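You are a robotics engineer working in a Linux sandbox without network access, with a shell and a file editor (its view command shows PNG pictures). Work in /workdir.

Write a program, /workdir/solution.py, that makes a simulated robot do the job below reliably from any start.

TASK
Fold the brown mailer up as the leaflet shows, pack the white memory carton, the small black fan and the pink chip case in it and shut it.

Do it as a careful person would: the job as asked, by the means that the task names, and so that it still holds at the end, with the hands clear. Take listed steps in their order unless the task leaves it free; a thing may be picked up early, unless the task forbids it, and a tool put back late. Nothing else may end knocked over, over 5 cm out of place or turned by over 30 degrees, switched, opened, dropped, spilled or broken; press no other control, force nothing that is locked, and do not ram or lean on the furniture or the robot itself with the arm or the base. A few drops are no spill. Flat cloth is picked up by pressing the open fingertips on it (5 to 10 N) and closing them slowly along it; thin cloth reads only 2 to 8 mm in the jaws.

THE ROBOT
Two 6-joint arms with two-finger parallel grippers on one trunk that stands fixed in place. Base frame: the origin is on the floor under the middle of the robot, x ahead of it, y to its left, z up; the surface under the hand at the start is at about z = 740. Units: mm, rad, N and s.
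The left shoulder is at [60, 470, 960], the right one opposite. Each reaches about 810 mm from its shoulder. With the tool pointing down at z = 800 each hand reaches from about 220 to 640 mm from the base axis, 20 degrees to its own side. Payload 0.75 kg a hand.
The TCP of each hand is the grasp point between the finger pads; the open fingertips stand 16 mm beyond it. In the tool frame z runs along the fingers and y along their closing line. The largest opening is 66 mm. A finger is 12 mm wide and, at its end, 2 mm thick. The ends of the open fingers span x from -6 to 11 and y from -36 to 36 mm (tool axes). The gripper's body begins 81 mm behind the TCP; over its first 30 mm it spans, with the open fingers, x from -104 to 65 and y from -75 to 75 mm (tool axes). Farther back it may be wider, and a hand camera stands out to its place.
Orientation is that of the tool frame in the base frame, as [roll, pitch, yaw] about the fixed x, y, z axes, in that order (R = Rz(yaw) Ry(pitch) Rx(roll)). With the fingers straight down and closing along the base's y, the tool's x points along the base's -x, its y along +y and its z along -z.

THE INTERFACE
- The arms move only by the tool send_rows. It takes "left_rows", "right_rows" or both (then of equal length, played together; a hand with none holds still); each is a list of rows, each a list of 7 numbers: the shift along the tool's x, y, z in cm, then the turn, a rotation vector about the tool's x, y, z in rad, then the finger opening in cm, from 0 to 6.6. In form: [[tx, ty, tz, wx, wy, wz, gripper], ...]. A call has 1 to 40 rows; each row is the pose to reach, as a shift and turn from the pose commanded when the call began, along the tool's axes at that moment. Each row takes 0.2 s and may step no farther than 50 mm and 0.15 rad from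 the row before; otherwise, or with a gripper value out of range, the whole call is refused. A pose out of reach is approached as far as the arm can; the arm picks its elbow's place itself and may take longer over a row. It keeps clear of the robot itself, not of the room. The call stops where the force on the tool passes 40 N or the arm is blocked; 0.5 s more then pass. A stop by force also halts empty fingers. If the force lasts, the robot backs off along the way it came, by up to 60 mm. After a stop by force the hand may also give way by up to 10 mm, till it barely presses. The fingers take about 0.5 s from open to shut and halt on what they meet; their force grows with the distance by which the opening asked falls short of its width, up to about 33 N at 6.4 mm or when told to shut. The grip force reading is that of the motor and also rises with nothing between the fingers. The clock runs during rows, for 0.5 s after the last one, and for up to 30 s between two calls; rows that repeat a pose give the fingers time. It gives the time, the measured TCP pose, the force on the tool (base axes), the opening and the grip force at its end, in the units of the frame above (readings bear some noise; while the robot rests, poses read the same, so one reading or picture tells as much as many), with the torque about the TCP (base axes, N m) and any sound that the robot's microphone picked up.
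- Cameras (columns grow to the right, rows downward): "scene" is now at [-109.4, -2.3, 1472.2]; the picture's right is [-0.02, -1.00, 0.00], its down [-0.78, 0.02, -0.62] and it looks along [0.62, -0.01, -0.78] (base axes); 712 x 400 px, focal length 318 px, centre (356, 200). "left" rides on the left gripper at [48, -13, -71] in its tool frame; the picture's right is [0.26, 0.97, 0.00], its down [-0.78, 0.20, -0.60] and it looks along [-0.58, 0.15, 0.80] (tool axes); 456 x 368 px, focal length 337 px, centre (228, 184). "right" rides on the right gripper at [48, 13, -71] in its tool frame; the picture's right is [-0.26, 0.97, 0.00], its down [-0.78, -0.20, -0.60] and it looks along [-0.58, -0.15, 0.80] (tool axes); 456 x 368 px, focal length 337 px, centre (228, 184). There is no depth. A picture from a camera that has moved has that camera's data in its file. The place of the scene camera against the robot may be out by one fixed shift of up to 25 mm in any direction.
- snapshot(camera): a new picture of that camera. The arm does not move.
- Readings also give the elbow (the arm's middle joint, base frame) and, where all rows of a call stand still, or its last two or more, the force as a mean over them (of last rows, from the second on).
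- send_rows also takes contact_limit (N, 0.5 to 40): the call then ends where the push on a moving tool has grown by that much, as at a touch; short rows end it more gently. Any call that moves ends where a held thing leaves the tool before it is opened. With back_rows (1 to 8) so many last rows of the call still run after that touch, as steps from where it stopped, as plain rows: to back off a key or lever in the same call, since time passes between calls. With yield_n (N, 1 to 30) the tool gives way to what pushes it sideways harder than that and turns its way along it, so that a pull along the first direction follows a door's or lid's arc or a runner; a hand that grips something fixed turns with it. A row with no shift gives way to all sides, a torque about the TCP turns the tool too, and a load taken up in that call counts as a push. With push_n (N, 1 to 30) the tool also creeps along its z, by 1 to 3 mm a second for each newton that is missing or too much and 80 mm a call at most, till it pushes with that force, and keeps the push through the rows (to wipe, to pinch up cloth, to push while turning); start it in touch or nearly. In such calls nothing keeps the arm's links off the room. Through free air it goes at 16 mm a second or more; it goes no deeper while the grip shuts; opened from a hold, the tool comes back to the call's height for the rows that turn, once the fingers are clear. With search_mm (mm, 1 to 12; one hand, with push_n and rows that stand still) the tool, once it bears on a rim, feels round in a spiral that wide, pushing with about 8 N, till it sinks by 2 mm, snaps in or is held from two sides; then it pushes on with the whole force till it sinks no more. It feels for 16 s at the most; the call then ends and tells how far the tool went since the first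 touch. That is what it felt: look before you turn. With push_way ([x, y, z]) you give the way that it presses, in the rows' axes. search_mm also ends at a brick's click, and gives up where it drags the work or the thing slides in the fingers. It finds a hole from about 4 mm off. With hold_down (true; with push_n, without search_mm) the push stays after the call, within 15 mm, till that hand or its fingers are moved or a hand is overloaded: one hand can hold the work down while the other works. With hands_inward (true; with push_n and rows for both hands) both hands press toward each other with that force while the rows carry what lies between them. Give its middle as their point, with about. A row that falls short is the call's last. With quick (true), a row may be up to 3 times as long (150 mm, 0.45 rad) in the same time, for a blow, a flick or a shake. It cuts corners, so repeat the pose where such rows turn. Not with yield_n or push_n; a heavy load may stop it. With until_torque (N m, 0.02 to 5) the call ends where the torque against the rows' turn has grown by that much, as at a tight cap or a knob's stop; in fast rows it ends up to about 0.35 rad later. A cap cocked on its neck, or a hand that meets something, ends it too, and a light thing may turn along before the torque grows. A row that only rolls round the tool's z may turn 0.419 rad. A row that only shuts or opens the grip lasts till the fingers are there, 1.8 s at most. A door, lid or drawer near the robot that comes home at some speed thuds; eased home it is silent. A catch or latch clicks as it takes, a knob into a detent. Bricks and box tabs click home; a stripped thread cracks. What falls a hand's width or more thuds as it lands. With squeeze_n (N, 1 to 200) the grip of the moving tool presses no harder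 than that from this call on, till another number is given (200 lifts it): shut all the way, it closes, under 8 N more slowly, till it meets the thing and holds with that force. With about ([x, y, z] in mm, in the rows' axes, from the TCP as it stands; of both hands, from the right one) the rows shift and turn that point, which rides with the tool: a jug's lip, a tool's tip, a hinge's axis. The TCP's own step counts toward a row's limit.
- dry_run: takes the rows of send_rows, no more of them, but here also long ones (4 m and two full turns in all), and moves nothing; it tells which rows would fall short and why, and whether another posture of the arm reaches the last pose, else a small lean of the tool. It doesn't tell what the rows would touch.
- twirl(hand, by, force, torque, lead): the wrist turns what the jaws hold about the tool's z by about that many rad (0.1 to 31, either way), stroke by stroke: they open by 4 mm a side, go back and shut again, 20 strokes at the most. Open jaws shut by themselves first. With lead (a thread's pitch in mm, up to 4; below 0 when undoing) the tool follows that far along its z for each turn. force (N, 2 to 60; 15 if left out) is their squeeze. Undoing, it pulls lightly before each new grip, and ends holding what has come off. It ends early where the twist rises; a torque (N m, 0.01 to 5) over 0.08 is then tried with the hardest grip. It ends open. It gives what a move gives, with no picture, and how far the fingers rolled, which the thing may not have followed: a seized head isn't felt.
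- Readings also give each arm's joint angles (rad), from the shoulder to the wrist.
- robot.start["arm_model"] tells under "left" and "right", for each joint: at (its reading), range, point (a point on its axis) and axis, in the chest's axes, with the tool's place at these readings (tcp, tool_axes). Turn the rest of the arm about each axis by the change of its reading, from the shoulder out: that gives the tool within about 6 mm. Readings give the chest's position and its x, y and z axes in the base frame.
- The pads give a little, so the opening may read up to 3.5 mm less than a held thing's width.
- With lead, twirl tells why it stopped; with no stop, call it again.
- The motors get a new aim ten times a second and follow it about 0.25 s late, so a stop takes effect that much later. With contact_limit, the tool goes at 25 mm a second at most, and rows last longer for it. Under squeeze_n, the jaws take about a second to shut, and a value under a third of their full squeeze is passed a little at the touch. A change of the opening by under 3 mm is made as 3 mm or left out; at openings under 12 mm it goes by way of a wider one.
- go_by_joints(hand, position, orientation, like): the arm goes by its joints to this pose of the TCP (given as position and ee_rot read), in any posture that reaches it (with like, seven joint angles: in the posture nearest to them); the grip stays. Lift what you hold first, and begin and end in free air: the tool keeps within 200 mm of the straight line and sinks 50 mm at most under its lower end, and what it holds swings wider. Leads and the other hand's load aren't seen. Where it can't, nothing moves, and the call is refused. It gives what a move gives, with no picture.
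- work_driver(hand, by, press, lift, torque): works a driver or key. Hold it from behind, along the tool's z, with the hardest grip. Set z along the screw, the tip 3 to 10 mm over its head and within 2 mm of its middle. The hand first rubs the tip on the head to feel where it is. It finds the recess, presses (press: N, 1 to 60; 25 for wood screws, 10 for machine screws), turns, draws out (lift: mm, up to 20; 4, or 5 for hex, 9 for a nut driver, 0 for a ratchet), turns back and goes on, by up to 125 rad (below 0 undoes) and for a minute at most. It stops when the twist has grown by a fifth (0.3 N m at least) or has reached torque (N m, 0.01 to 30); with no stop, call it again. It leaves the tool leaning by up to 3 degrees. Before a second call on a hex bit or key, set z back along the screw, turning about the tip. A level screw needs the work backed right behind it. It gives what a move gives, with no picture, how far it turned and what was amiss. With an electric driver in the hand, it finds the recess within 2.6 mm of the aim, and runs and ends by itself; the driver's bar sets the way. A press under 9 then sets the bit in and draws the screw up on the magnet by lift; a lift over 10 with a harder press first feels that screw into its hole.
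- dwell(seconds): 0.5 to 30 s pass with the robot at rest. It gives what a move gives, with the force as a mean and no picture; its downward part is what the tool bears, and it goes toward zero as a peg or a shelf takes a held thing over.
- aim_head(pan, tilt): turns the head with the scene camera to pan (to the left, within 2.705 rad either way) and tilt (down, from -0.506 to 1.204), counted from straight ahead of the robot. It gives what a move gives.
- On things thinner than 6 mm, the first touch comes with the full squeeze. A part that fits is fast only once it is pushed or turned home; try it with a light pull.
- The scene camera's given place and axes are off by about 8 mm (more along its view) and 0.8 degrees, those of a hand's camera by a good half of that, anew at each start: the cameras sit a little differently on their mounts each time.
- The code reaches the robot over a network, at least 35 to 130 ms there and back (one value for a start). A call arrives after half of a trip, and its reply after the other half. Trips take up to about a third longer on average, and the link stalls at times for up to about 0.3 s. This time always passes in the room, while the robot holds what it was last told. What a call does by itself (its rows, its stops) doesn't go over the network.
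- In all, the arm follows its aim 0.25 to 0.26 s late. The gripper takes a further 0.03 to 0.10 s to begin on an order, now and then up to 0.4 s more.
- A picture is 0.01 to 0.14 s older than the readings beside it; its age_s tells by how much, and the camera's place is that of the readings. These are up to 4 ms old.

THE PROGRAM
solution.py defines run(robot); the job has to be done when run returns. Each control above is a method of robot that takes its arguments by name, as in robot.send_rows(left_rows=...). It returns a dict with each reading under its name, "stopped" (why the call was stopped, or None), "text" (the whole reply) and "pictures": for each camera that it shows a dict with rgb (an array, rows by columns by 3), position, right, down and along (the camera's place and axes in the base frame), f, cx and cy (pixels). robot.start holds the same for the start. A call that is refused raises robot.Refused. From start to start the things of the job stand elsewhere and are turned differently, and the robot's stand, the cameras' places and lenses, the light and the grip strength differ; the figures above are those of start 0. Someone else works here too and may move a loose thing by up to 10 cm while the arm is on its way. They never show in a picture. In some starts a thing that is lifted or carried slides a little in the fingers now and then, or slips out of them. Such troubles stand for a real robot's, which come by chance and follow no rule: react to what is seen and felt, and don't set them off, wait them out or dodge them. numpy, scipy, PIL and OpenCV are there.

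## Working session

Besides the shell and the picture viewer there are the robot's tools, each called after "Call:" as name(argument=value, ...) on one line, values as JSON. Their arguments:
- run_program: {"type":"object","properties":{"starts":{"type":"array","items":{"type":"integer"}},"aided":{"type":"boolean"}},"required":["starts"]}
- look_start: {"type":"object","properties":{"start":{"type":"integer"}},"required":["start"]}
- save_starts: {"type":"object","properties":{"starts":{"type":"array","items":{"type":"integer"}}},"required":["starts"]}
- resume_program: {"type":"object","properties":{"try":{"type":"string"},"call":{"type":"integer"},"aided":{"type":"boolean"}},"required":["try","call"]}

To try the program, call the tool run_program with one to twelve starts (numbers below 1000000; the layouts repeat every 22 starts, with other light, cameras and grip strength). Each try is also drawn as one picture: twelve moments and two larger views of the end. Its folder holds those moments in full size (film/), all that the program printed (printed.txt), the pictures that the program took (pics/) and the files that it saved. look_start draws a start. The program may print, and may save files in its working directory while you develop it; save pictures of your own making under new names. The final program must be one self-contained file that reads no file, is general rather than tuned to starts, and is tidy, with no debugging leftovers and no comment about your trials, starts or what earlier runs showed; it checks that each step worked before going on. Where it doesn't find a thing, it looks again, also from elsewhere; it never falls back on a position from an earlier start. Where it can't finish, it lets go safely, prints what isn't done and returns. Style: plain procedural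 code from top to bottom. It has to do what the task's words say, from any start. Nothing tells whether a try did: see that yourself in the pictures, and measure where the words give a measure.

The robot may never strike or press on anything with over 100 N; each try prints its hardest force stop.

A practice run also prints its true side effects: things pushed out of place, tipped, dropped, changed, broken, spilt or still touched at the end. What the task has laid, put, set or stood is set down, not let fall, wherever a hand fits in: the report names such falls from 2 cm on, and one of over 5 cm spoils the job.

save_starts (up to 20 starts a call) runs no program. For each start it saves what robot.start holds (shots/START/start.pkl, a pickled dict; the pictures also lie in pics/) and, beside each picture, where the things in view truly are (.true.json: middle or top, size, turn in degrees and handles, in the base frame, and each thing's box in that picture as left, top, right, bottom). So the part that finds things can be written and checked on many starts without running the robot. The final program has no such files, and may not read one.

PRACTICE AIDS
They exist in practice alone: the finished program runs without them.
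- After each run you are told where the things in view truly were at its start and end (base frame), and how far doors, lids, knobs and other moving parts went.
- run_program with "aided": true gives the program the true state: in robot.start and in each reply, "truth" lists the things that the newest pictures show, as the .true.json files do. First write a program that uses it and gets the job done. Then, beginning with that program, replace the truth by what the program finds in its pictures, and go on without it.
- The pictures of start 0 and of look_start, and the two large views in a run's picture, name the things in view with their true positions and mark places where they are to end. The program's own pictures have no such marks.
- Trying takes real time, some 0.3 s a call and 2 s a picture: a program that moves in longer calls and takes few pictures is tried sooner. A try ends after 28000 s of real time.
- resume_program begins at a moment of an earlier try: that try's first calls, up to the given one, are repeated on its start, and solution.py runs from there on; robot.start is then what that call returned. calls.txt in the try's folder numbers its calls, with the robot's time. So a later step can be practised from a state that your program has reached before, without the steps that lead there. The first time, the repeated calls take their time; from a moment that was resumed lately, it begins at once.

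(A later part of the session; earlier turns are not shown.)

Call:
run_program(starts=[22,24,25,26,27,30,32,33,37,53,58,60], aided=true)

```text
start 22: the program ran to its end; ended at 687 s after 301 calls; force stops 0; side effects: none; picture: runs/082_start22/film.png
truly, at the start (base frame, mm): brown mailer middle [340.0, 214.0, 741.0], turned -112.0 degrees; white memory carton middle [369.0, -131.0, 756.0], turned -86.0 degrees; brown mailer inside top [343.0, 213.0, 743.0], turned -112.0 degrees; small black fan middle [285.0, -137.0, 756.0], turned -82.0 degrees; pink chip case middle [451.0, -126.0, 756.0], turned -91.0 degrees; brown mailer left back ear middle [468.0, 293.0, 741.0], turned to 0.0 degrees (shut 90.0, open 0.0); brown mailer back wall middle [424.0, 180.0, 741.0], turned to -0.0 degrees (shut 90.0, open 0.0); brown mailer left outer wall middle [389.0, 335.0, 741.0], turned to -0.0 degrees (shut 90.0, open 0.0); brown mailer left wall top middle [402.0, 367.0, 741.0], turned to 0.0 degrees (shut 90.0, open 0.0); brown mailer left lid wing middle [548.0, 248.0, 741.0], turned to 0.0 degrees (shut 90.0, open 0.0); brown mailer lid middle [506.0, 147.0, 741.0], turned to -0.0 degrees (shut 90.0, open 0.0); brown mailer left inner wall middle [415.0, 399.0, 741.0], turned to 0.0 degrees (shut 90.0, open 0.0); brown mailer left front ear middle [303.0, 360.0, 741.0], turned to -0.0 degrees (shut 90.0, open 0.0); brown mailer front wall middle [256.0, 248.0, 741.0], turned to 0.0 degrees (shut 90.0, open 0.0); brown mailer right back ear middle [376.0, 68.0, 741.0], turned to 0.0 degrees (shut 90.0, open 0.0); brown mailer right outer wall middle [291.0, 94.0, 741.0], turned to -0.0 degrees (shut 90.0, open 0.0)
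truly, at the end (base frame, mm): brown mailer middle [358.0, 85.0, 741.0], turned -46.0 degrees; white memory carton middle [387.0, 53.0, 751.0], turned -133.0 degrees; brown mailer inside top [360.0, 88.0, 743.0], turned -46.0 degrees; small black fan middle [342.0, 89.0, 751.0], turned -124.0 degrees; pink chip case middle [451.0, -126.0, 756.0], turned -92.0 degrees; brown mailer left lid wing middle [334.0, 216.0, 860.0], turned to -1.4 degrees (shut 90.0, open 0.0); brown mailer tuck flap middle [427.0, 151.0, 942.0], turned to -1.0 degrees (shut 90.0, open 0.0); brown mailer left wall top middle [291.0, 153.0, 805.0], turned to 81.3 degrees (shut 90.0, open 0.0); brown mailer lid middle [410.0, 136.0, 860.0], turned to -15.7 degrees (shut 90.0, open 0.0); brown mailer left outer wall middle [289.0, 156.0, 773.0], turned to 89.6 degrees (shut 90.0, open 0.0); brown mailer left inner wall middle [294.0, 151.0, 775.0], turned to 98.0 degrees (shut 90.0, open 0.0); red thumb nut middle [528.0, -492.0, 850.0], turned -90.0 degrees; brown mailer back wall middle [400.0, 126.0, 773.0], turned to 90.7 degrees (shut 90.0, open 0.0); spacer sleeve middle [528.0, -492.0, 825.0], turned -90.0 degrees; order board middle [369.0, -131.0, 744.0], turned -87.0 degrees; slotted guard middle [528.0, -550.0, 835.0], turned -90.0 degrees
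truly, parts that move: brown mailer left back ear turns from 90 (shut) to 0 (open) degrees: 0 at the start, -77.9 to 162 on the way, 89.5 at the end; brown mailer back wall turns from 90 (shut) to 0 (open) degrees: -0 at the start, -0 to 162.2 on the way, 90.7 at the end; brown mailer left outer wall turns from 90 (shut) to 0 (open) degrees: -0 at the start, -0 to 90.6 on the way, 89.6 at the end; brown mailer left wall top turns from 90 (shut) to 0 (open) degrees: 0 at the start, -0.2 to 99 on the way, 81.3 at the end; brown mailer left lid wing turns from 90 (shut) to 0 (open) degrees: 0 at the start, -1.6 to 7.2 on the way, -1.4 at the end; brown mailer lid turns from 90 (shut) to 0 (open) degrees: -0 at the start, -56.6 to 88.4 on the way, -15.7 at the end; brown mailer left inner wall turns from 90 (shut) to 0 (open) degrees: 0 at the start, 0 to 110.9 on the way, 98 at the end; brown mailer left front ear turns from 90 (shut) to 0 (open) degrees: -0 at the start, -0 to 168.3 on the way, 89.5 at the end
Stopped: a place is out of reach of the right hand. Not done: packing, folding the wings, shutting the lid.

start 24: the program ran to its end; ended at 1115 s after 495 calls; force stops 0; side effects: none; picture: runs/082_start24/film.png
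truly, at the start (base frame, mm): brown mailer middle [383.0, 177.0, 741.0], turned -74.0 degrees; white memory carton middle [478.0, -255.0, 756.0], turned 60.0 degrees; brown mailer inside top [387.0, 178.0, 743.0], turned -74.0 degrees; small black fan middle [552.0, -298.0, 756.0], turned 64.0 degrees; pink chip case middle [407.0, -214.0, 756.0], turned 55.0 degrees; brown mailer front wall middle [297.0, 153.0, 741.0], turned to 0.0 degrees (shut 90.0, open 0.0); brown mailer right front ear middle [330.0, 36.0, 741.0], turned to -0.0 degrees (shut 90.0, open 0.0); brown mailer right outer wall middle [419.0, 52.0, 741.0], turned to -0.0 degrees (shut 90.0, open 0.0); brown mailer right wall top middle [428.0, 18.0, 741.0], turned to 0.0 degrees (shut 90.0, open 0.0); brown mailer back wall middle [471.0, 201.0, 741.0], turned to -0.0 degrees (shut 90.0, open 0.0); brown mailer right inner wall middle [437.0, -15.0, 741.0], turned to 0.0 degrees (shut 90.0, open 0.0); brown mailer left front ear middle [265.0, 270.0, 741.0], turned to -0.0 degrees (shut 90.0, open 0.0); brown mailer right back ear middle [502.0, 84.0, 741.0], turned to 0.0 degrees (shut 90.0, open 0.0); brown mailer left outer wall middle [348.0, 302.0, 741.0], turned to -0.0 degrees (shut 90.0, open 0.0); brown mailer left wall top middle [339.0, 336.0, 741.0], turned to 0.0 degrees (shut 90.0, open 0.0); order board middle [478.0, -255.0, 744.0], turned 60.0 degrees
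truly, at the end (base frame, mm): brown mailer left wall top middle [396.0, 193.0, 805.0], turned to 80.6 degrees (shut 90.0, open 0.0); brown mailer right wall top middle [393.0, 3.0, 805.0], turned to 81.4 degrees (shut 90.0, open 0.0); brown mailer left outer wall middle [396.0, 196.0, 773.0], turned to 89.6 degrees (shut 90.0, open 0.0); brown mailer left lid wing middle [396.0, 183.0, 779.0], turned to 93.3 degrees (shut 90.0, open 0.0); brown mailer left inner wall middle [396.0, 189.0, 775.0], turned to 98.6 degrees (shut 90.0, open 0.0); brown mailer right outer wall middle [393.0, -1.0, 773.0], turned to 89.6 degrees (shut 90.0, open 0.0); brown mailer right lid wing middle [394.0, 10.0, 779.0], turned to 89.3 degrees (shut 90.0, open 0.0); brown mailer right inner wall middle [393.0, 6.0, 775.0], turned to 97.9 degrees (shut 90.0, open 0.0); brown mailer lid middle [395.0, 98.0, 802.0], turned to 91.4 degrees (shut 90.0, open 0.0); order board middle [478.0, -255.0, 744.0], turned 60.0 degrees; brown mailer front wall middle [335.0, 99.0, 773.0], turned to 89.5 degrees (shut 90.0, open 0.0); brown mailer tuck flap middle [338.0, 99.0, 772.0], turned to 88.2 degrees (shut 90.0, open 0.0); brown mailer back wall middle [453.0, 97.0, 773.0], turned to 90.8 degrees (shut 90.0, open 0.0)
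truly, parts that move: brown mailer front wall turns from 90 (shut) to 0 (open) degrees: 0 at the start, 0 to 100.7 on the way, 89.5 at the end; brown mailer right front ear turns from 90 (shut) to 0 (open) degrees: -0 at the start, -0 to 162.7 on the way, 90 at the end; brown mailer right outer wall turns from 90 (shut) to 0 (open) degrees: -0 at the start, -1.7 to 90.6 on the way, 89.6 at the end; brown mailer right wall top turns from 90 (shut) to 0 (open) degrees: 0 at the start, -0.1 to 97.5 on the way, 81.4 at the end; brown mailer back wall turns from 90 (shut) to 0 (open) degrees: -0 at the start, -0 to 162.1 on the way, 90.8 at the end; brown mailer right inner wall turns from 90 (shut) to 0 (open) degrees: 0 at the start, -0.1 to 111.5 on the way, 97.9 at the end; brown mailer left front ear turns from 90 (shut) to 0 (open) degrees: -0 at the start, -0.3 to 162 on the way, 89.5 at the end; brown mailer right back ear turns from 90 (shut) to 0 (open) degrees: 0 at the start, -77.5 to 155.2 on the way, 89.5 at the end
The mailer is folded, packed and shut.

start 25: the program ran to its end; ended at 1020 s after 464 calls; force stops 1, the hardest at 40 N; side effects: none; picture: runs/082_start25/film.png
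truly, at the start (base frame, mm): brown mailer middle [407.0, 193.0, 741.0], turned -90.0 degrees; white memory carton middle [469.0, -188.0, 756.0], turned -84.0 degrees; brown mailer inside top [411.0, 193.0, 743.0], turned -90.0 degrees; small black fan middle [385.0, -197.0, 756.0], turned -80.0 degrees; pink chip case middle [551.0, -179.0, 756.0], turned -89.0 degrees; brown mailer front wall middle [317.0, 193.0, 741.0], turned to 0.0 degrees (shut 90.0, open 0.0); brown mailer left front ear middle [318.0, 314.0, 741.0], turned to -0.0 degrees (shut 90.0, open 0.0); brown mailer left outer wall middle [407.0, 323.0, 741.0], turned to -0.0 degrees (shut 90.0, open 0.0); brown mailer right front ear middle [318.0, 72.0, 741.0], turned to -0.0 degrees (shut 90.0, open 0.0); brown mailer back wall middle [498.0, 194.0, 741.0], turned to -0.0 degrees (shut 90.0, open 0.0); brown mailer right outer wall middle [408.0, 63.0, 741.0], turned to -0.0 degrees (shut 90.0, open 0.0); brown mailer left wall top middle [407.0, 358.0, 741.0], turned to 0.0 degrees (shut 90.0, open 0.0); brown mailer right wall top middle [408.0, 29.0, 741.0], turned to 0.0 degrees (shut 90.0, open 0.0); brown mailer left back ear middle [496.0, 315.0, 741.0], turned to 0.0 degrees (shut 90.0, open 0.0); brown mailer right back ear middle [497.0, 73.0, 741.0], turned to 0.0 degrees (shut 90.0, open 0.0); brown mailer left inner wall middle [407.0, 393.0, 741.0], turned to 0.0 degrees (shut 90.0, open 0.0)
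truly, at the end (base frame, mm): brown mailer left wall top middle [403.0, 203.0, 805.0], turned to 80.6 degrees (shut 90.0, open 0.0); brown mailer right wall top middle [404.0, 13.0, 805.0], turned to 82.8 degrees (shut 90.0, open 0.0); brown mailer left outer wall middle [403.0, 206.0, 773.0], turned to 89.6 degrees (shut 90.0, open 0.0); brown mailer right outer wall middle [404.0, 9.0, 773.0], turned to 89.6 degrees (shut 90.0, open 0.0); brown mailer left lid wing middle [404.0, 194.0, 779.0], turned to 91.3 degrees (shut 90.0, open 0.0); brown mailer left inner wall middle [403.0, 199.0, 775.0], turned to 98.7 degrees (shut 90.0, open 0.0); brown mailer right lid wing middle [404.0, 22.0, 779.0], turned to 92.9 degrees (shut 90.0, open 0.0); brown mailer right inner wall middle [404.0, 16.0, 774.0], turned to 96.5 degrees (shut 90.0, open 0.0); order board middle [469.0, -188.0, 744.0], turned -84.0 degrees; brown mailer lid middle [404.0, 108.0, 803.0], turned to 90.8 degrees (shut 90.0, open 0.0); brown mailer front wall middle [344.0, 108.0, 773.0], turned to 89.2 degrees (shut 90.0, open 0.0); brown mailer tuck flap middle [347.0, 108.0, 772.0], turned to 88.9 degrees (shut 90.0, open 0.0); brown mailer back wall middle [462.0, 108.0, 773.0], turned to 91.2 degrees (shut 90.0, open 0.0); blue t-shirt middle [702.0, 508.0, 784.0], its own corners (two of the hem, then the upper outer ends) [[608.0, 500.0, 743.0], [712.0, 526.0, 742.0], [621.0, 383.0, 752.0], [634.0, 567.0, 741.0]], the middle of its top edge [811.0, 476.0, 744.0], 12% lying open
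truly, parts that move: brown mailer front wall turns from 90 (shut) to 0 (open) degrees: 0 at the start, 0 to 99.3 on the way, 89.2 at the end; brown mailer left front ear turns from 90 (shut) to 0 (open) degrees: -0 at the start, -0.3 to 171.8 on the way, 89.6 at the end; brown mailer left outer wall turns from 90 (shut) to 0 (open) degrees: -0 at the start, -0 to 90.5 on the way, 89.6 at the end; brown mailer right front ear turns from 90 (shut) to 0 (open) degrees: -0 at the start, -0 to 162.7 on the way, 90.4 at the end; brown mailer back wall turns from 90 (shut) to 0 (open) degrees: -0 at the start, -0 to 162.2 on the way, 91.2 at the end; brown mailer right outer wall turns from 90 (shut) to 0 (open) degrees: -0 at the start, -9.1 to 90.6 on the way, 89.6 at the end; brown mailer left wall top turns from 90 (shut) to 0 (open) degrees: 0 at the start, -0.1 to 99.2 on the way, 80.6 at the end; brown mailer right wall top turns from 90 (shut) to 0 (open) degrees: 0 at the start, -0.2 to 99.3 on the way, 82.8 at the end
The mailer is folded, packed and shut.

start 26: the program ran to its end; ended at 1073 s after 484 calls; force stops 0; side effects: none; picture: runs/082_start26/film.png
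truly, at the start (base frame, mm): brown mailer middle [405.0, 150.0, 742.0], turned -70.0 degrees; white memory carton middle [384.0, -255.0, 756.0], turned -125.0 degrees; brown mailer inside top [409.0, 151.0, 743.0], turned -70.0 degrees; small black fan middle [315.0, -206.0, 756.0], turned -121.0 degrees; pink chip case middle [451.0, -302.0, 756.0], turned -130.0 degrees; brown mailer front wall middle [320.0, 119.0, 741.0], turned to 0.0 degrees (shut 90.0, open 0.0); brown mailer right front ear middle [363.0, 6.0, 741.0], turned to 0.0 degrees (shut 90.0, open 0.0); brown mailer right outer wall middle [449.0, 28.0, 742.0], turned to -0.0 degrees (shut 90.0, open 0.0); brown mailer left front ear middle [280.0, 233.0, 742.0], turned to -0.0 degrees (shut 90.0, open 0.0); brown mailer right wall top middle [461.0, -5.0, 742.0], turned to 0.0 degrees (shut 90.0, open 0.0); brown mailer back wall middle [490.0, 181.0, 742.0], turned to 0.1 degrees (shut 90.0, open 0.0); brown mailer left outer wall middle [360.0, 272.0, 742.0], turned to -0.0 degrees (shut 90.0, open 0.0); brown mailer right inner wall middle [473.0, -37.0, 742.0], turned to 0.0 degrees (shut 90.0, open 0.0); brown mailer right back ear middle [530.0, 67.0, 742.0], turned to -0.0 degrees (shut 90.0, open 0.0); brown mailer left wall top middle [349.0, 305.0, 742.0], turned to -0.0 degrees (shut 90.0, open 0.0); order board middle [384.0, -255.0, 744.0], turned -125.0 degrees
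truly, at the end (base frame, mm): brown mailer left wall top middle [394.0, 194.0, 805.0], turned to 82.3 degrees (shut 90.0, open 0.0); brown mailer right wall top middle [395.0, 4.0, 805.0], turned to 81.9 degrees (shut 90.0, open 0.0); brown mailer left outer wall middle [394.0, 197.0, 773.0], turned to 89.6 degrees (shut 90.0, open 0.0); brown mailer right outer wall middle [395.0, 0.0, 773.0], turned to 89.6 degrees (shut 90.0, open 0.0); brown mailer left lid wing middle [396.0, 185.0, 779.0], turned to 92.6 degrees (shut 90.0, open 0.0); brown mailer left inner wall middle [394.0, 190.0, 774.0], turned to 96.9 degrees (shut 90.0, open 0.0); brown mailer right inner wall middle [395.0, 8.0, 774.0], turned to 97.3 degrees (shut 90.0, open 0.0); brown mailer right lid wing middle [396.0, 14.0, 779.0], turned to 95.7 degrees (shut 90.0, open 0.0); order board middle [384.0, -255.0, 744.0], turned -125.0 degrees; brown mailer lid middle [396.0, 99.0, 803.0], turned to 91.5 degrees (shut 90.0, open 0.0); brown mailer front wall middle [336.0, 99.0, 773.0], turned to 89.7 degrees (shut 90.0, open 0.0); brown mailer tuck flap middle [339.0, 99.0, 772.0], turned to 88.1 degrees (shut 90.0, open 0.0); brown mailer back wall middle [454.0, 99.0, 773.0], turned to 90.5 degrees (shut 90.0, open 0.0); blue t-shirt middle [687.0, 437.0, 779.0], its own corners (two of the hem, then the upper outer ends) [[608.0, 450.0, 742.0], [711.0, 474.0, 742.0], [572.0, 239.0, 747.0], [633.0, 517.0, 741.0]], the middle of its top edge [811.0, 421.0, 745.0], 14% lying open
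truly, parts that move: brown mailer front wall turns from 90 (shut) to 0 (open) degrees: 0 at the start, 0 to 98 on the way, 89.7 at the end; brown mailer right front ear turns from 90 (shut) to 0 (open) degrees: 0 at the start, 0 to 162.7 on the way, 90.3 at the end; brown mailer right outer wall turns from 90 (shut) to 0 (open) degrees: -0 at the start, -1.8 to 90.5 on the way, 89.6 at the end; brown mailer left front ear turns from 90 (shut) to 0 (open) degrees: -0 at the start, -0.6 to 166.5 on the way, 89.5 at the end; brown mailer right wall top turns from 90 (shut) to 0 (open) degrees: 0 at the start, -0.2 to 98.7 on the way, 81.9 at the end; brown mailer back wall turns from 90 (shut) to 0 (open) degrees: 0.1 at the start, 0 to 162.4 on the way, 90.5 at the end; brown mailer left outer wall turns from 90 (shut) to 0 (open) degrees: -0 at the start, -0 to 90.6 on the way, 89.6 at the end; brown mailer right inner wall turns from 90 (shut) to 0 (open) degrees: 0 at the start, 0 to 109.6 on the way, 97.3 at the end
The mailer is folded, packed and shut.

start 27: the program ran to its end; ended at 976 s after 454 calls; force stops 0; side effects: none; picture: runs/082_start27/film.png
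truly, at the start (base frame, mm): brown mailer middle [324.0, 231.0, 741.0], turned -96.0 degrees; white memory carton middle [486.0, -197.0, 756.0], turned 32.0 degrees; brown mailer inside top [328.0, 231.0, 743.0], turned -96.0 degrees; small black fan middle [531.0, -269.0, 756.0], turned 36.0 degrees; pink chip case middle [443.0, -127.0, 756.0], turned 27.0 degrees; order board middle [486.0, -197.0, 744.0], turned 32.0 degrees; brown mailer back wall middle [414.0, 221.0, 741.0], turned to -0.0 degrees (shut 90.0, open 0.0); brown mailer lid middle [502.0, 211.0, 741.0], turned to -0.0 degrees (shut 90.0, open 0.0); brown mailer left back ear middle [426.0, 342.0, 741.0], turned to 0.0 degrees (shut 90.0, open 0.0); brown mailer right back ear middle [399.0, 101.0, 741.0], turned to 0.0 degrees (shut 90.0, open 0.0); brown mailer left outer wall middle [338.0, 361.0, 741.0], turned to -0.0 degrees (shut 90.0, open 0.0); brown mailer right outer wall middle [309.0, 102.0, 741.0], turned to -0.0 degrees (shut 90.0, open 0.0); brown mailer front wall middle [234.0, 242.0, 741.0], turned to 0.0 degrees (shut 90.0, open 0.0); brown mailer left lid wing middle [515.0, 321.0, 741.0], turned to 0.0 degrees (shut 90.0, open 0.0); brown mailer right lid wing middle [490.0, 101.0, 741.0], turned to 0.0 degrees (shut 90.0, open 0.0); brown mailer right inner wall middle [301.0, 33.0, 741.0], turned to 0.0 degrees (shut 90.0, open 0.0)
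truly, at the end (base frame, mm): brown mailer left wall top middle [406.0, 198.0, 805.0], turned to 81.2 degrees (shut 90.0, open 0.0); brown mailer right wall top middle [405.0, 7.0, 805.0], turned to 81.7 degrees (shut 90.0, open 0.0); brown mailer left outer wall middle [406.0, 201.0, 773.0], turned to 89.6 degrees (shut 90.0, open 0.0); brown mailer left inner wall middle [406.0, 194.0, 775.0], turned to 98.0 degrees (shut 90.0, open 0.0); brown mailer left lid wing middle [406.0, 188.0, 779.0], turned to 94.3 degrees (shut 90.0, open 0.0); brown mailer right outer wall middle [405.0, 4.0, 773.0], turned to 89.6 degrees (shut 90.0, open 0.0); brown mailer right lid wing middle [406.0, 17.0, 779.0], turned to 92.4 degrees (shut 90.0, open 0.0); brown mailer right inner wall middle [405.0, 11.0, 774.0], turned to 97.5 degrees (shut 90.0, open 0.0); order board middle [486.0, -197.0, 744.0], turned 32.0 degrees; brown mailer lid middle [406.0, 103.0, 802.0], turned to 91.1 degrees (shut 90.0, open 0.0); brown mailer front wall middle [346.0, 103.0, 773.0], turned to 89.2 degrees (shut 90.0, open 0.0); brown mailer tuck flap middle [349.0, 103.0, 772.0], turned to 88.5 degrees (shut 90.0, open 0.0); brown mailer back wall middle [464.0, 102.0, 773.0], turned to 91.2 degrees (shut 90.0, open 0.0); red thumb nut middle [578.0, -492.0, 850.0], turned -90.0 degrees; blue t-shirt middle [701.0, 508.0, 784.0], its own corners (two of the hem, then the upper outer ends) [[608.0, 500.0, 743.0], [712.0, 526.0, 742.0], [621.0, 383.0, 752.0], [633.0, 567.0, 741.0]], the middle of its top edge [811.0, 477.0, 744.0], 12% lying open
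truly, parts that move: brown mailer back wall turns from 90 (shut) to 0 (open) degrees: -0 at the start, -0 to 162.4 on the way, 91.2 at the end; brown mailer lid turns from 90 (shut) to 0 (open) degrees: -0 at the start, -57.6 to 92.1 on the way, 91.1 at the end; brown mailer left back ear turns from 90 (shut) to 0 (open) degrees: 0 at the start, -78.4 to 159.5 on the way, 89.5 at the end; brown mailer right back ear turns from 90 (shut) to 0 (open) degrees: 0 at the start, -44.4 to 155.9 on the way, 90.7 at the end; brown mailer left outer wall turns from 90 (shut) to 0 (open) degrees: -0 at the start, -0 to 90.5 on the way, 89.6 at the end; brown mailer right outer wall turns from 90 (shut) to 0 (open) degrees: -0 at the start, -1.8 to 90.5 on the way, 89.6 at the end; brown mailer front wall turns from 90 (shut) to 0 (open) degrees: 0 at the start, 0 to 96.6 on the way, 89.2 at the end; brown mailer left lid wing turns from 90 (shut) to 0 (open) degrees: 0 at the start, -1.4 to 158.3 on the way, 94.3 at the end
The mailer is folded, packed and shut.

start 30: the program ran to its end; ended at 989 s after 441 calls; force stops 1, the hardest at 40 N; side effects: none; picture: runs/082_start30/film.png
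truly, at the start (base frame, mm): brown mailer middle [317.0, 221.0, 741.0], turned -78.0 degrees; white memory carton middle [524.0, -153.0, 756.0], turned -95.0 degrees; brown mailer inside top [321.0, 222.0, 743.0], turned -78.0 degrees; small black fan middle [440.0, -146.0, 756.0], turned -91.0 degrees; pink chip case middle [606.0, -161.0, 756.0], turned -100.0 degrees; brown mailer back wall middle [406.0, 239.0, 741.0], turned to -0.0 degrees (shut 90.0, open 0.0); red thumb nut middle [578.0, -608.0, 850.0], turned -90.0 degrees; brown mailer right back ear middle [429.0, 120.0, 741.0], turned to 0.0 degrees (shut 90.0, open 0.0); brown mailer right outer wall middle [344.0, 93.0, 741.0], turned to -0.0 degrees (shut 90.0, open 0.0); brown mailer front wall middle [229.0, 202.0, 741.0], turned to 0.0 degrees (shut 90.0, open 0.0); brown mailer lid middle [493.0, 257.0, 741.0], turned to -0.0 degrees (shut 90.0, open 0.0); brown mailer left back ear middle [380.0, 358.0, 741.0], turned to 0.0 degrees (shut 90.0, open 0.0); brown mailer left outer wall middle [291.0, 348.0, 741.0], turned to -0.0 degrees (shut 90.0, open 0.0); capacitor holder middle [530.0, -700.0, 746.0], turned -90.0 degrees; brown mailer right wall top middle [351.0, 59.0, 741.0], turned to 0.0 degrees (shut 90.0, open 0.0); brown mailer right front ear middle [255.0, 84.0, 741.0], turned to -0.0 degrees (shut 90.0, open 0.0)
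truly, at the end (base frame, mm): brown mailer left wall top middle [401.0, 191.0, 805.0], turned to 80.7 degrees (shut 90.0, open 0.0); brown mailer right wall top middle [405.0, 1.0, 805.0], turned to 81.9 degrees (shut 90.0, open 0.0); brown mailer left outer wall middle [401.0, 195.0, 773.0], turned to 89.6 degrees (shut 90.0, open 0.0); brown mailer left inner wall middle [401.0, 187.0, 775.0], turned to 98.6 degrees (shut 90.0, open 0.0); brown mailer left lid wing middle [402.0, 182.0, 779.0], turned to 93.7 degrees (shut 90.0, open 0.0); brown mailer right outer wall middle [405.0, -2.0, 773.0], turned to 89.6 degrees (shut 90.0, open 0.0); brown mailer right lid wing middle [405.0, 10.0, 779.0], turned to 91.3 degrees (shut 90.0, open 0.0); brown mailer right inner wall middle [404.0, 5.0, 774.0], turned to 97.4 degrees (shut 90.0, open 0.0); order board middle [525.0, -154.0, 744.0], turned -95.0 degrees; brown mailer lid middle [403.0, 96.0, 802.0], turned to 91.2 degrees (shut 90.0, open 0.0); brown mailer front wall middle [343.0, 95.0, 773.0], turned to 89.3 degrees (shut 90.0, open 0.0); brown mailer tuck flap middle [346.0, 95.0, 772.0], turned to 88.4 degrees (shut 90.0, open 0.0); brown mailer back wall middle [461.0, 97.0, 773.0], turned to 91.1 degrees (shut 90.0, open 0.0); red thumb nut middle [578.0, -492.0, 850.0], turned -90.0 degrees; spacer sleeve middle [578.0, -492.0, 825.0], turned -90.0 degrees; blue t-shirt middle [701.0, 508.0, 784.0], its own corners (two of the hem, then the upper outer ends) [[608.0, 500.0, 743.0], [712.0, 526.0, 742.0], [621.0, 383.0, 752.0], [633.0, 567.0, 741.0]], the middle of its top edge [811.0, 477.0, 744.0], 12% lying open
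truly, parts that move: brown mailer back wall turns from 90 (shut) to 0 (open) degrees: -0 at the start, -0 to 162.3 on the way, 91.1 at the end; brown mailer right back ear turns from 90 (shut) to 0 (open) degrees: 0 at the start, -44.2 to 153.9 on the way, 90.6 at the end; brown mailer right outer wall turns from 90 (shut) to 0 (open) degrees: -0 at the start, -1.7 to 90.5 on the way, 89.6 at the end; brown mailer front wall turns from 90 (shut) to 0 (open) degrees: 0 at the start, 0 to 100.9 on the way, 89.3 at the end; brown mailer lid turns from 90 (shut) to 0 (open) degrees: -0 at the start, -58.5 to 91.6 on the way, 91.2 at the end; brown mailer left back ear turns from 90 (shut) to 0 (open) degrees: 0 at the start, -78.1 to 162.2 on the way, 89.5 at the end; brown mailer left outer wall turns from 90 (shut) to 0 (open) degrees: -0 at the start, -0 to 90.6 on the way, 89.6 at the end; brown mailer right wall top turns from 90 (shut) to 0 (open) degrees: 0 at the start, -0.2 to 98 on the way, 81.9 at the end
The mailer is folded, packed and shut.

start 32: the program ran to its end; ended at 1018 s after 469 calls; force stops 0; side effects: none; picture: runs/082_start32/film.png
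truly, at the start (base frame, mm): brown mailer middle [272.0, 107.0, 741.0], turned -108.0 degrees; white memory carton middle [429.0, -253.0, 756.0], turned -68.0 degrees; brown mailer inside top [276.0, 105.0, 743.0], turned -108.0 degrees; small black fan middle [350.0, -284.0, 756.0], turned -64.0 degrees; pink chip case middle [505.0, -223.0, 756.0], turned -73.0 degrees; brown mailer back wall middle [359.0, 79.0, 741.0], turned to -0.0 degrees (shut 90.0, open 0.0); brown mailer right back ear middle [320.0, -36.0, 741.0], turned to 0.0 degrees (shut 90.0, open 0.0); brown mailer lid middle [443.0, 51.0, 741.0], turned to -0.0 degrees (shut 90.0, open 0.0); brown mailer right lid wing middle [409.0, -54.0, 741.0], turned to 0.0 degrees (shut 90.0, open 0.0); order board middle [429.0, -253.0, 744.0], turned -68.0 degrees; brown mailer right outer wall middle [232.0, -17.0, 741.0], turned to -0.0 degrees (shut 90.0, open 0.0); brown mailer right wall top middle [221.0, -50.0, 741.0], turned to 0.0 degrees (shut 90.0, open 0.0); brown mailer tuck flap middle [524.0, 25.0, 741.0], turned to -0.0 degrees (shut 90.0, open 0.0); brown mailer left back ear middle [395.0, 194.0, 741.0], turned to 0.0 degrees (shut 90.0, open 0.0); brown mailer right inner wall middle [211.0, -83.0, 741.0], turned to 0.0 degrees (shut 90.0, open 0.0); brown mailer left lid wing middle [478.0, 156.0, 741.0], turned to 0.0 degrees (shut 90.0, open 0.0)
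truly, at the end (base frame, mm): brown mailer left wall top middle [392.0, 194.0, 805.0], turned to 81.7 degrees (shut 90.0, open 0.0); brown mailer right wall top middle [393.0, 4.0, 805.0], turned to 81.5 degrees (shut 90.0, open 0.0); brown mailer left outer wall middle [392.0, 198.0, 773.0], turned to 89.6 degrees (shut 90.0, open 0.0); brown mailer left lid wing middle [393.0, 185.0, 779.0], turned to 92.1 degrees (shut 90.0, open 0.0); brown mailer left inner wall middle [392.0, 191.0, 774.0], turned to 97.6 degrees (shut 90.0, open 0.0); brown mailer right outer wall middle [393.0, 1.0, 773.0], turned to 89.6 degrees (shut 90.0, open 0.0); brown mailer right lid wing middle [394.0, 13.0, 779.0], turned to 92.4 degrees (shut 90.0, open 0.0); brown mailer right inner wall middle [393.0, 8.0, 775.0], turned to 97.8 degrees (shut 90.0, open 0.0); order board middle [429.0, -253.0, 744.0], turned -68.0 degrees; brown mailer lid middle [393.0, 99.0, 802.0], turned to 91.2 degrees (shut 90.0, open 0.0); brown mailer front wall middle [333.0, 99.0, 773.0], turned to 89.3 degrees (shut 90.0, open 0.0); brown mailer tuck flap middle [336.0, 99.0, 772.0], turned to 88.4 degrees (shut 90.0, open 0.0); brown mailer back wall middle [451.0, 99.0, 773.0], turned to 91.1 degrees (shut 90.0, open 0.0); blue t-shirt middle [651.0, 408.0, 784.0], its own corners (two of the hem, then the upper outer ends) [[558.0, 400.0, 743.0], [662.0, 426.0, 742.0], [571.0, 283.0, 752.0], [583.0, 467.0, 741.0]], the middle of its top edge [761.0, 377.0, 744.0], 12% lying open
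truly, parts that move: brown mailer back wall turns from 90 (shut) to 0 (open) degrees: -0 at the start, -0 to 162 on the way, 91.1 at the end; brown mailer right back ear turns from 90 (shut) to 0 (open) degrees: 0 at the start, -43.5 to 157.2 on the way, 89.5 at the end; brown mailer lid turns from 90 (shut) to 0 (open) degrees: -0 at the start, -55.8 to 91.2 on the way, 91.2 at the end; brown mailer right lid wing turns from 90 (shut) to 0 (open) degrees: 0 at the start, -16.4 to 155.2 on the way, 92.4 at the end; brown mailer right outer wall turns from 90 (shut) to 0 (open) degrees: -0 at the start, -1.8 to 90.5 on the way, 89.6 at the end; brown mailer right wall top turns from 90 (shut) to 0 (open) degrees: 0 at the start, -0.1 to 98.6 on the way, 81.5 at the end; brown mailer tuck flap turns from 90 (shut) to 0 (open) degrees: -0 at the start, -2.7 to 107.5 on the way, 88.4 at the end; brown mailer left back ear turns from 90 (shut) to 0 (open) degrees: 0 at the start, -77.2 to 160.6 on the way, 89.5 at the end
The mailer is folded, packed and shut.

start 33: the program ran to its end; ended at 954 s after 439 calls; force stops 0; side effects: none; picture: runs/082_start33/film.png
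truly, at the start (base frame, mm): brown mailer middle [316.0, 181.0, 741.0], turned -76.0 degrees; white memory carton middle [510.0, -237.0, 756.0], turned -176.0 degrees; brown mailer inside top [320.0, 182.0, 743.0], turned -76.0 degrees; small black fan middle [505.0, -153.0, 756.0], turned -172.0 degrees; pink chip case middle [516.0, -319.0, 756.0], turned 179.0 degrees; brown mailer right outer wall middle [347.0, 55.0, 741.0], turned to -0.0 degrees (shut 90.0, open 0.0); brown mailer back wall middle [405.0, 203.0, 741.0], turned to -0.0 degrees (shut 90.0, open 0.0); brown mailer front wall middle [229.0, 160.0, 741.0], turned to 0.0 degrees (shut 90.0, open 0.0); brown mailer right back ear middle [432.0, 85.0, 741.0], turned to 0.0 degrees (shut 90.0, open 0.0); brown mailer right front ear middle [259.0, 42.0, 741.0], turned to -0.0 degrees (shut 90.0, open 0.0); brown mailer right wall top middle [356.0, 21.0, 741.0], turned to 0.0 degrees (shut 90.0, open 0.0); brown mailer right inner wall middle [364.0, -12.0, 741.0], turned to 0.0 degrees (shut 90.0, open 0.0); brown mailer left outer wall middle [286.0, 307.0, 741.0], turned to -0.0 degrees (shut 90.0, open 0.0); brown mailer lid middle [491.0, 224.0, 741.0], turned to -0.0 degrees (shut 90.0, open 0.0); brown mailer left back ear middle [374.0, 320.0, 741.0], turned to 0.0 degrees (shut 90.0, open 0.0); brown mailer left front ear middle [201.0, 278.0, 741.0], turned to -0.0 degrees (shut 90.0, open 0.0)
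truly, at the end (base frame, mm): brown mailer left wall top middle [403.0, 196.0, 805.0], turned to 81.0 degrees (shut 90.0, open 0.0); brown mailer right wall top middle [405.0, 6.0, 805.0], turned to 80.4 degrees (shut 90.0, open 0.0); brown mailer left outer wall middle [403.0, 199.0, 773.0], turned to 89.6 degrees (shut 90.0, open 0.0); brown mailer right outer wall middle [405.0, 2.0, 773.0], turned to 89.7 degrees (shut 90.0, open 0.0); brown mailer left inner wall middle [403.0, 192.0, 775.0], turned to 98.3 degrees (shut 90.0, open 0.0); brown mailer left lid wing middle [404.0, 186.0, 779.0], turned to 93.7 degrees (shut 90.0, open 0.0); brown mailer right inner wall middle [405.0, 9.0, 775.0], turned to 98.8 degrees (shut 90.0, open 0.0); brown mailer right lid wing middle [406.0, 15.0, 779.0], turned to 93.9 degrees (shut 90.0, open 0.0); brown mailer lid middle [404.0, 101.0, 802.0], turned to 91.5 degrees (shut 90.0, open 0.0); order board middle [510.0, -237.0, 744.0], turned -176.0 degrees; brown mailer front wall middle [345.0, 100.0, 773.0], turned to 89.6 degrees (shut 90.0, open 0.0); brown mailer tuck flap middle [348.0, 100.0, 772.0], turned to 88.1 degrees (shut 90.0, open 0.0); brown mailer back wall middle [462.0, 101.0, 773.0], turned to 90.8 degrees (shut 90.0, open 0.0); blue t-shirt middle [702.0, 458.0, 784.0], its own corners (two of the hem, then the upper outer ends) [[608.0, 450.0, 743.0], [712.0, 476.0, 742.0], [621.0, 333.0, 752.0], [634.0, 517.0, 741.0]], the middle of its top edge [811.0, 426.0, 744.0], 12% lying open
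truly, parts that move: brown mailer right outer wall turns from 90 (shut) to 0 (open) degrees: -0 at the start, -1.7 to 90.5 on the way, 89.7 at the end; brown mailer back wall turns from 90 (shut) to 0 (open) degrees: -0 at the start, -0 to 162.5 on the way, 90.8 at the end; brown mailer front wall turns from 90 (shut) to 0 (open) degrees: 0 at the start, 0 to 100.6 on the way, 89.6 at the end; brown mailer right back ear turns from 90 (shut) to 0 (open) degrees: 0 at the start, -78.6 to 156.9 on the way, 89.5 at the end; brown mailer right front ear turns from 90 (shut) to 0 (open) degrees: -0 at the start, -0 to 164.7 on the way, 90 at the end; brown mailer right wall top turns from 90 (shut) to 0 (open) degrees: 0 at the start, -0.1 to 98.1 on the way, 80.4 at the end; brown mailer right inner wall turns from 90 (shut) to 0 (open) degrees: 0 at the start, 0 to 110.7 on the way, 98.8 at the end; brown mailer left outer wall turns from 90 (shut) to 0 (open) degrees: -0 at the start, -0 to 90.6 on the way, 89.6 at the end
The mailer is folded, packed and shut.

start 37: the program ran to its end; ended at 1010 s after 436 calls; force stops 0; side effects: none; picture: runs/082_start37/film.png
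truly, at the start (base frame, mm): brown mailer middle [298.0, 75.0, 741.0], turned -82.0 degrees; white memory carton middle [419.0, -257.0, 756.0], turned -76.0 degrees; brown mailer inside top [302.0, 76.0, 743.0], turned -82.0 degrees; small black fan middle [336.0, -278.0, 756.0], turned -72.0 degrees; pink chip case middle [498.0, -236.0, 756.0], turned -81.0 degrees; order board middle [419.0, -257.0, 744.0], turned -76.0 degrees; brown mailer front wall middle [208.0, 63.0, 741.0], turned to 0.0 degrees (shut 90.0, open 0.0); brown mailer right outer wall middle [316.0, -53.0, 741.0], turned to -0.0 degrees (shut 90.0, open 0.0); brown mailer right inner wall middle [325.0, -122.0, 741.0], turned to 0.0 degrees (shut 90.0, open 0.0); brown mailer right front ear middle [226.0, -57.0, 741.0], turned to -0.0 degrees (shut 90.0, open 0.0); brown mailer back wall middle [387.0, 88.0, 741.0], turned to -0.0 degrees (shut 90.0, open 0.0); brown mailer right wall top middle [321.0, -88.0, 741.0], turned to 0.0 degrees (shut 90.0, open 0.0); brown mailer right back ear middle [403.0, -32.0, 741.0], turned to 0.0 degrees (shut 90.0, open 0.0); red thumb nut middle [528.0, -592.0, 850.0], turned -90.0 degrees; brown mailer left outer wall middle [280.0, 204.0, 741.0], turned to -0.0 degrees (shut 90.0, open 0.0); brown mailer left back ear middle [369.0, 208.0, 741.0], turned to 0.0 degrees (shut 90.0, open 0.0)
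truly, at the end (base frame, mm): brown mailer left wall top middle [408.0, 196.0, 805.0], turned to 81.7 degrees (shut 90.0, open 0.0); brown mailer right wall top middle [409.0, 5.0, 805.0], turned to 82.4 degrees (shut 90.0, open 0.0); brown mailer left outer wall middle [408.0, 199.0, 773.0], turned to 89.6 degrees (shut 90.0, open 0.0); brown mailer left lid wing middle [409.0, 186.0, 779.0], turned to 92.8 degrees (shut 90.0, open 0.0); brown mailer left inner wall middle [408.0, 192.0, 774.0], turned to 97.5 degrees (shut 90.0, open 0.0); brown mailer right outer wall middle [409.0, 2.0, 773.0], turned to 89.6 degrees (shut 90.0, open 0.0); brown mailer right inner wall middle [409.0, 9.0, 774.0], turned to 96.9 degrees (shut 90.0, open 0.0); brown mailer right lid wing middle [410.0, 16.0, 779.0], turned to 95.0 degrees (shut 90.0, open 0.0); order board middle [419.0, -257.0, 744.0], turned -76.0 degrees; brown mailer lid middle [409.0, 101.0, 802.0], turned to 91.4 degrees (shut 90.0, open 0.0); brown mailer front wall middle [349.0, 100.0, 773.0], turned to 89.5 degrees (shut 90.0, open 0.0); brown mailer tuck flap middle [352.0, 100.0, 772.0], turned to 88.1 degrees (shut 90.0, open 0.0); brown mailer back wall middle [467.0, 101.0, 773.0], turned to 90.9 degrees (shut 90.0, open 0.0); blue t-shirt middle [652.0, 408.0, 784.0], its own corners (two of the hem, then the upper outer ends) [[558.0, 400.0, 743.0], [662.0, 426.0, 742.0], [571.0, 283.0, 752.0], [584.0, 467.0, 741.0]], the middle of its top edge [761.0, 376.0, 744.0], 12% lying open; mailer leaflet middle [760.0, -45.0, 873.0], turned -101.0 degrees
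truly, parts that move: brown mailer front wall turns from 90 (shut) to 0 (open) degrees: 0 at the start, 0 to 98.5 on the way, 89.5 at the end; brown mailer right outer wall turns from 90 (shut) to 0 (open) degrees: -0 at the start, -1.8 to 90.6 on the way, 89.6 at the end; brown mailer right inner wall turns from 90 (shut) to 0 (open) degrees: 0 at the start, 0 to 110 on the way, 96.9 at the end; brown mailer right front ear turns from 90 (shut) to 0 (open) degrees: -0 at the start, -0 to 165.8 on the way, 89.8 at the end; brown mailer back wall turns from 90 (shut) to 0 (open) degrees: -0 at the start, -0 to 162.1 on the way, 90.9 at the end; brown mailer right wall top turns from 90 (shut) to 0 (open) degrees: 0 at the start, -0.1 to 99.1 on the way, 82.4 at the end; brown mailer right back ear turns from 90 (shut) to 0 (open) degrees: 0 at the start, -77.4 to 154 on the way, 90.1 at the end; brown mailer left outer wall turns from 90 (shut) to 0 (open) degrees: -0 at the start, -0 to 90.6 on the way, 89.6 at the end
The mailer is folded, packed and shut.

start 53: the program ran to its end; ended at 969 s after 447 calls; force stops 1, the hardest at 40 N; side effects: none; picture: runs/082_start53/film.png
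truly, at the start (base frame, mm): brown mailer middle [295.0, 278.0, 741.0], turned -88.0 degrees; white memory carton middle [445.0, -147.0, 756.0], turned 27.0 degrees; brown mailer inside top [299.0, 278.0, 743.0], turned -88.0 degrees; small black fan middle [483.0, -223.0, 756.0], turned 31.0 degrees; pink chip case middle [408.0, -74.0, 756.0], turned 22.0 degrees; brown mailer back wall middle [386.0, 282.0, 741.0], turned to -0.0 degrees (shut 90.0, open 0.0); brown mailer right back ear middle [390.0, 161.0, 741.0], turned to 0.0 degrees (shut 90.0, open 0.0); brown mailer right outer wall middle [301.0, 148.0, 741.0], turned to -0.0 degrees (shut 90.0, open 0.0); brown mailer right wall top middle [303.0, 113.0, 741.0], turned to 0.0 degrees (shut 90.0, open 0.0); brown mailer front wall middle [205.0, 274.0, 741.0], turned to 0.0 degrees (shut 90.0, open 0.0); brown mailer lid middle [475.0, 286.0, 741.0], turned to -0.0 degrees (shut 90.0, open 0.0); brown mailer right front ear middle [212.0, 153.0, 741.0], turned to -0.0 degrees (shut 90.0, open 0.0); brown mailer right lid wing middle [480.0, 175.0, 741.0], turned to 0.0 degrees (shut 90.0, open 0.0); brown mailer right inner wall middle [304.0, 79.0, 741.0], turned to 0.0 degrees (shut 90.0, open 0.0); brown mailer left back ear middle [379.0, 403.0, 741.0], turned to 0.0 degrees (shut 90.0, open 0.0); brown mailer left outer wall middle [290.0, 408.0, 741.0], turned to -0.0 degrees (shut 90.0, open 0.0)
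truly, at the end (base frame, mm): brown mailer left wall top middle [392.0, 208.0, 805.0], turned to 80.5 degrees (shut 90.0, open 0.0); brown mailer right wall top middle [391.0, 17.0, 805.0], turned to 82.3 degrees (shut 90.0, open 0.0); brown mailer left outer wall middle [392.0, 211.0, 773.0], turned to 89.6 degrees (shut 90.0, open 0.0); brown mailer right outer wall middle [391.0, 14.0, 773.0], turned to 89.6 degrees (shut 90.0, open 0.0); brown mailer left lid wing middle [393.0, 198.0, 779.0], turned to 92.8 degrees (shut 90.0, open 0.0); brown mailer left inner wall middle [392.0, 204.0, 775.0], turned to 98.7 degrees (shut 90.0, open 0.0); brown mailer right lid wing middle [392.0, 26.0, 779.0], turned to 91.9 degrees (shut 90.0, open 0.0); brown mailer right inner wall middle [391.0, 21.0, 774.0], turned to 97.0 degrees (shut 90.0, open 0.0); order board middle [449.0, -153.0, 744.0], turned 25.0 degrees; brown mailer lid middle [392.0, 112.0, 802.0], turned to 91.4 degrees (shut 90.0, open 0.0); brown mailer front wall middle [332.0, 113.0, 773.0], turned to 89.5 degrees (shut 90.0, open 0.0); brown mailer tuck flap middle [335.0, 113.0, 772.0], turned to 88.2 degrees (shut 90.0, open 0.0); brown mailer back wall middle [450.0, 112.0, 773.0], turned to 90.9 degrees (shut 90.0, open 0.0); red thumb nut middle [528.0, -442.0, 850.0], turned -90.0 degrees; spacer sleeve middle [528.0, -442.0, 825.0], turned -90.0 degrees; blue t-shirt middle [652.0, 558.0, 784.0], its own corners (two of the hem, then the upper outer ends) [[558.0, 550.0, 743.0], [662.0, 576.0, 742.0], [571.0, 433.0, 752.0], [584.0, 617.0, 741.0]], the middle of its top edge [761.0, 526.0, 744.0], 12% lying open
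truly, parts that move: brown mailer back wall turns from 90 (shut) to 0 (open) degrees: -0 at the start, -0 to 162.7 on the way, 90.9 at the end; brown mailer right back ear turns from 90 (shut) to 0 (open) degrees: 0 at the start, -44.9 to 156 on the way, 90.1 at the end; brown mailer right outer wall turns from 90 (shut) to 0 (open) degrees: -0 at the start, -1.7 to 90.5 on the way, 89.6 at the end; brown mailer right wall top turns from 90 (shut) to 0 (open) degrees: 0 at the start, -0.4 to 98 on the way, 82.3 at the end; brown mailer front wall turns from 90 (shut) to 0 (open) degrees: 0 at the start, 0 to 100.2 on the way, 89.5 at the end; brown mailer lid turns from 90 (shut) to 0 (open) degrees: -0 at the start, -58.6 to 92.2 on the way, 91.4 at the end; brown mailer right front ear turns from 90 (shut) to 0 (open) degrees: -0 at the start, -0 to 164.5 on the way, 89.9 at the end; brown mailer right lid wing turns from 90 (shut) to 0 (open) degrees: 0 at the start, -10.4 to 154.5 on the way, 91.9 at the end
The mailer is folded, packed and shut.

start 58: the program ran to its end; ended at 992 s after 452 calls; force stops 0; side effects: none; picture: runs/082_start58/film.png
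truly, at the start (base frame, mm): brown mailer middle [400.0, 173.0, 741.0], turned -88.0 degrees; white memory carton middle [505.0, -231.0, 756.0], turned -85.0 degrees; brown mailer inside top [404.0, 173.0, 743.0], turned -88.0 degrees; small black fan middle [420.0, -239.0, 756.0], turned -81.0 degrees; pink chip case middle [587.0, -223.0, 756.0], turned -90.0 degrees; brown mailer right front ear middle [316.0, 49.0, 741.0], turned to -0.0 degrees (shut 90.0, open 0.0); brown mailer front wall middle [310.0, 170.0, 741.0], turned to -0.0 degrees (shut 90.0, open 0.0); order board middle [505.0, -231.0, 744.0], turned -85.0 degrees; brown mailer right outer wall middle [405.0, 43.0, 741.0], turned to -0.0 degrees (shut 90.0, open 0.0); brown mailer right wall top middle [406.0, 8.0, 741.0], turned to 0.0 degrees (shut 90.0, open 0.0); brown mailer right inner wall middle [408.0, -26.0, 741.0], turned to 0.0 degrees (shut 90.0, open 0.0); brown mailer right back ear middle [494.0, 55.0, 741.0], turned to 0.0 degrees (shut 90.0, open 0.0); brown mailer back wall middle [491.0, 176.0, 741.0], turned to -0.0 degrees (shut 90.0, open 0.0); brown mailer left front ear middle [307.0, 291.0, 741.0], turned to -0.0 degrees (shut 90.0, open 0.0); brown mailer left outer wall middle [396.0, 303.0, 741.0], turned to -0.0 degrees (shut 90.0, open 0.0); brown mailer left wall top middle [394.0, 338.0, 741.0], turned to 0.0 degrees (shut 90.0, open 0.0)
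truly, at the end (base frame, mm): brown mailer left wall top middle [401.0, 199.0, 805.0], turned to 81.1 degrees (shut 90.0, open 0.0); brown mailer right wall top middle [401.0, 9.0, 805.0], turned to 82.2 degrees (shut 90.0, open 0.0); brown mailer left outer wall middle [401.0, 202.0, 773.0], turned to 89.6 degrees (shut 90.0, open 0.0); brown mailer left lid wing middle [402.0, 190.0, 779.0], turned to 92.5 degrees (shut 90.0, open 0.0); brown mailer left inner wall middle [401.0, 195.0, 775.0], turned to 98.1 degrees (shut 90.0, open 0.0); brown mailer right outer wall middle [401.0, 5.0, 773.0], turned to 89.6 degrees (shut 90.0, open 0.0); brown mailer right lid wing middle [402.0, 18.0, 779.0], turned to 91.6 degrees (shut 90.0, open 0.0); brown mailer right inner wall middle [401.0, 12.0, 774.0], turned to 97.1 degrees (shut 90.0, open 0.0); brown mailer lid middle [401.0, 104.0, 802.0], turned to 91.5 degrees (shut 90.0, open 0.0); order board middle [505.0, -231.0, 744.0], turned -85.0 degrees; brown mailer front wall middle [342.0, 104.0, 773.0], turned to 89.6 degrees (shut 90.0, open 0.0); brown mailer tuck flap middle [345.0, 104.0, 772.0], turned to 88.1 degrees (shut 90.0, open 0.0); brown mailer back wall middle [459.0, 104.0, 773.0], turned to 90.8 degrees (shut 90.0, open 0.0)
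truly, parts that move: brown mailer right front ear turns from 90 (shut) to 0 (open) degrees: -0 at the start, -0 to 158.4 on the way, 89.6 at the end; brown mailer front wall turns from 90 (shut) to 0 (open) degrees: -0 at the start, -0 to 100.6 on the way, 89.6 at the end; brown mailer right outer wall turns from 90 (shut) to 0 (open) degrees: -0 at the start, -1.7 to 90.5 on the way, 89.6 at the end; brown mailer right wall top turns from 90 (shut) to 0 (open) degrees: 0 at the start, -0.1 to 98.8 on the way, 82.2 at the end; brown mailer right inner wall turns from 90 (shut) to 0 (open) degrees: 0 at the start, -0.1 to 110.1 on the way, 97.1 at the end; brown mailer right back ear turns from 90 (shut) to 0 (open) degrees: 0 at the start, -78.8 to 154.2 on the way, 89.5 at the end; brown mailer back wall turns from 90 (shut) to 0 (open) degrees: -0 at the start, -0 to 162.6 on the way, 90.8 at the end; brown mailer left front ear turns from 90 (shut) to 0 (open) degrees: -0 at the start, -0.1 to 164.6 on the way, 89.5 at the end
The mailer is folded, packed and shut.

start 60: the program ran to its end; ended at 997 s after 456 calls; force stops 0; side effects: none; picture: runs/082_start60/film.png
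truly, at the start (base frame, mm): brown mailer middle [373.0, 243.0, 741.0], turned -71.0 degrees; white memory carton middle [500.0, -107.0, 756.0], turned 80.0 degrees; brown mailer inside top [377.0, 244.0, 743.0], turned -71.0 degrees; small black fan middle [583.0, -122.0, 756.0], turned 84.0 degrees; pink chip case middle [419.0, -92.0, 756.0], turned 75.0 degrees; order board middle [500.0, -107.0, 744.0], turned 80.0 degrees; brown mailer right inner wall middle [437.0, 54.0, 741.0], turned to 0.0 degrees (shut 90.0, open 0.0); brown mailer right front ear middle [327.0, 100.0, 741.0], turned to -0.0 degrees (shut 90.0, open 0.0); brown mailer right wall top middle [426.0, 87.0, 741.0], turned to 0.0 degrees (shut 90.0, open 0.0); brown mailer front wall middle [288.0, 214.0, 741.0], turned to 0.0 degrees (shut 90.0, open 0.0); brown mailer right outer wall middle [415.0, 120.0, 741.0], turned to -0.0 degrees (shut 90.0, open 0.0); brown mailer left front ear middle [250.0, 330.0, 741.0], turned to -0.0 degrees (shut 90.0, open 0.0); brown mailer back wall middle [459.0, 272.0, 741.0], turned to -0.0 degrees (shut 90.0, open 0.0); brown mailer right back ear middle [496.0, 156.0, 741.0], turned to 0.0 degrees (shut 90.0, open 0.0); brown mailer left outer wall middle [332.0, 366.0, 741.0], turned to -0.0 degrees (shut 90.0, open 0.0); brown mailer left wall top middle [321.0, 399.0, 741.0], turned to 0.0 degrees (shut 90.0, open 0.0)
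truly, at the end (base frame, mm): brown mailer left wall top middle [396.0, 194.0, 805.0], turned to 80.8 degrees (shut 90.0, open 0.0); brown mailer right wall top middle [395.0, 4.0, 805.0], turned to 81.6 degrees (shut 90.0, open 0.0); brown mailer left outer wall middle [396.0, 197.0, 773.0], turned to 89.6 degrees (shut 90.0, open 0.0); brown mailer right outer wall middle [395.0, 0.0, 773.0], turned to 89.6 degrees (shut 90.0, open 0.0); brown mailer left lid wing middle [396.0, 184.0, 780.0], turned to 93.8 degrees (shut 90.0, open 0.0); brown mailer left inner wall middle [395.0, 190.0, 775.0], turned to 98.4 degrees (shut 90.0, open 0.0); brown mailer right lid wing middle [395.0, 13.0, 780.0], turned to 91.3 degrees (shut 90.0, open 0.0); brown mailer right inner wall middle [395.0, 8.0, 774.0], turned to 97.7 degrees (shut 90.0, open 0.0); order board middle [496.0, -126.0, 744.0], turned 87.0 degrees; brown mailer lid middle [396.0, 99.0, 803.0], turned to 90.1 degrees (shut 90.0, open 0.0); brown mailer tuck flap middle [339.0, 99.0, 774.0], turned to 89.5 degrees (shut 90.0, open 0.0); brown mailer front wall middle [336.0, 99.0, 773.0], turned to 89.4 degrees (shut 90.0, open 0.0); brown mailer back wall middle [454.0, 99.0, 773.0], turned to 91.0 degrees (shut 90.0, open 0.0); red thumb nut middle [578.0, -442.0, 850.0], turned -90.0 degrees; spacer sleeve middle [578.0, -442.0, 825.0], turned -90.0 degrees
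truly, parts that move: brown mailer right inner wall turns from 90 (shut) to 0 (open) degrees: 0 at the start, 0 to 110.7 on the way, 97.7 at the end; brown mailer right front ear turns from 90 (shut) to 0 (open) degrees: -0 at the start, -0 to 164.7 on the way, 90.9 at the end; brown mailer right wall top turns from 90 (shut) to 0 (open) degrees: 0 at the start, -0.2 to 98.5 on the way, 81.6 at the end; brown mailer front wall turns from 90 (shut) to 0 (open) degrees: 0 at the start, 0 to 102.4 on the way, 89.4 at the end; brown mailer right outer wall turns from 90 (shut) to 0 (open) degrees: -0 at the start, -1.8 to 90.4 on the way, 89.6 at the end; brown mailer left front ear turns from 90 (shut) to 0 (open) degrees: -0 at the start, -1.9 to 159 on the way, 89.5 at the end; brown mailer back wall turns from 90 (shut) to 0 (open) degrees: -0 at the start, -0 to 162.2 on the way, 91 at the end; brown mailer right back ear turns from 90 (shut) to 0 (open) degrees: 0 at the start, -43.7 to 143.4 on the way, 90.1 at the end
The mailer is folded, packed and shut.
```

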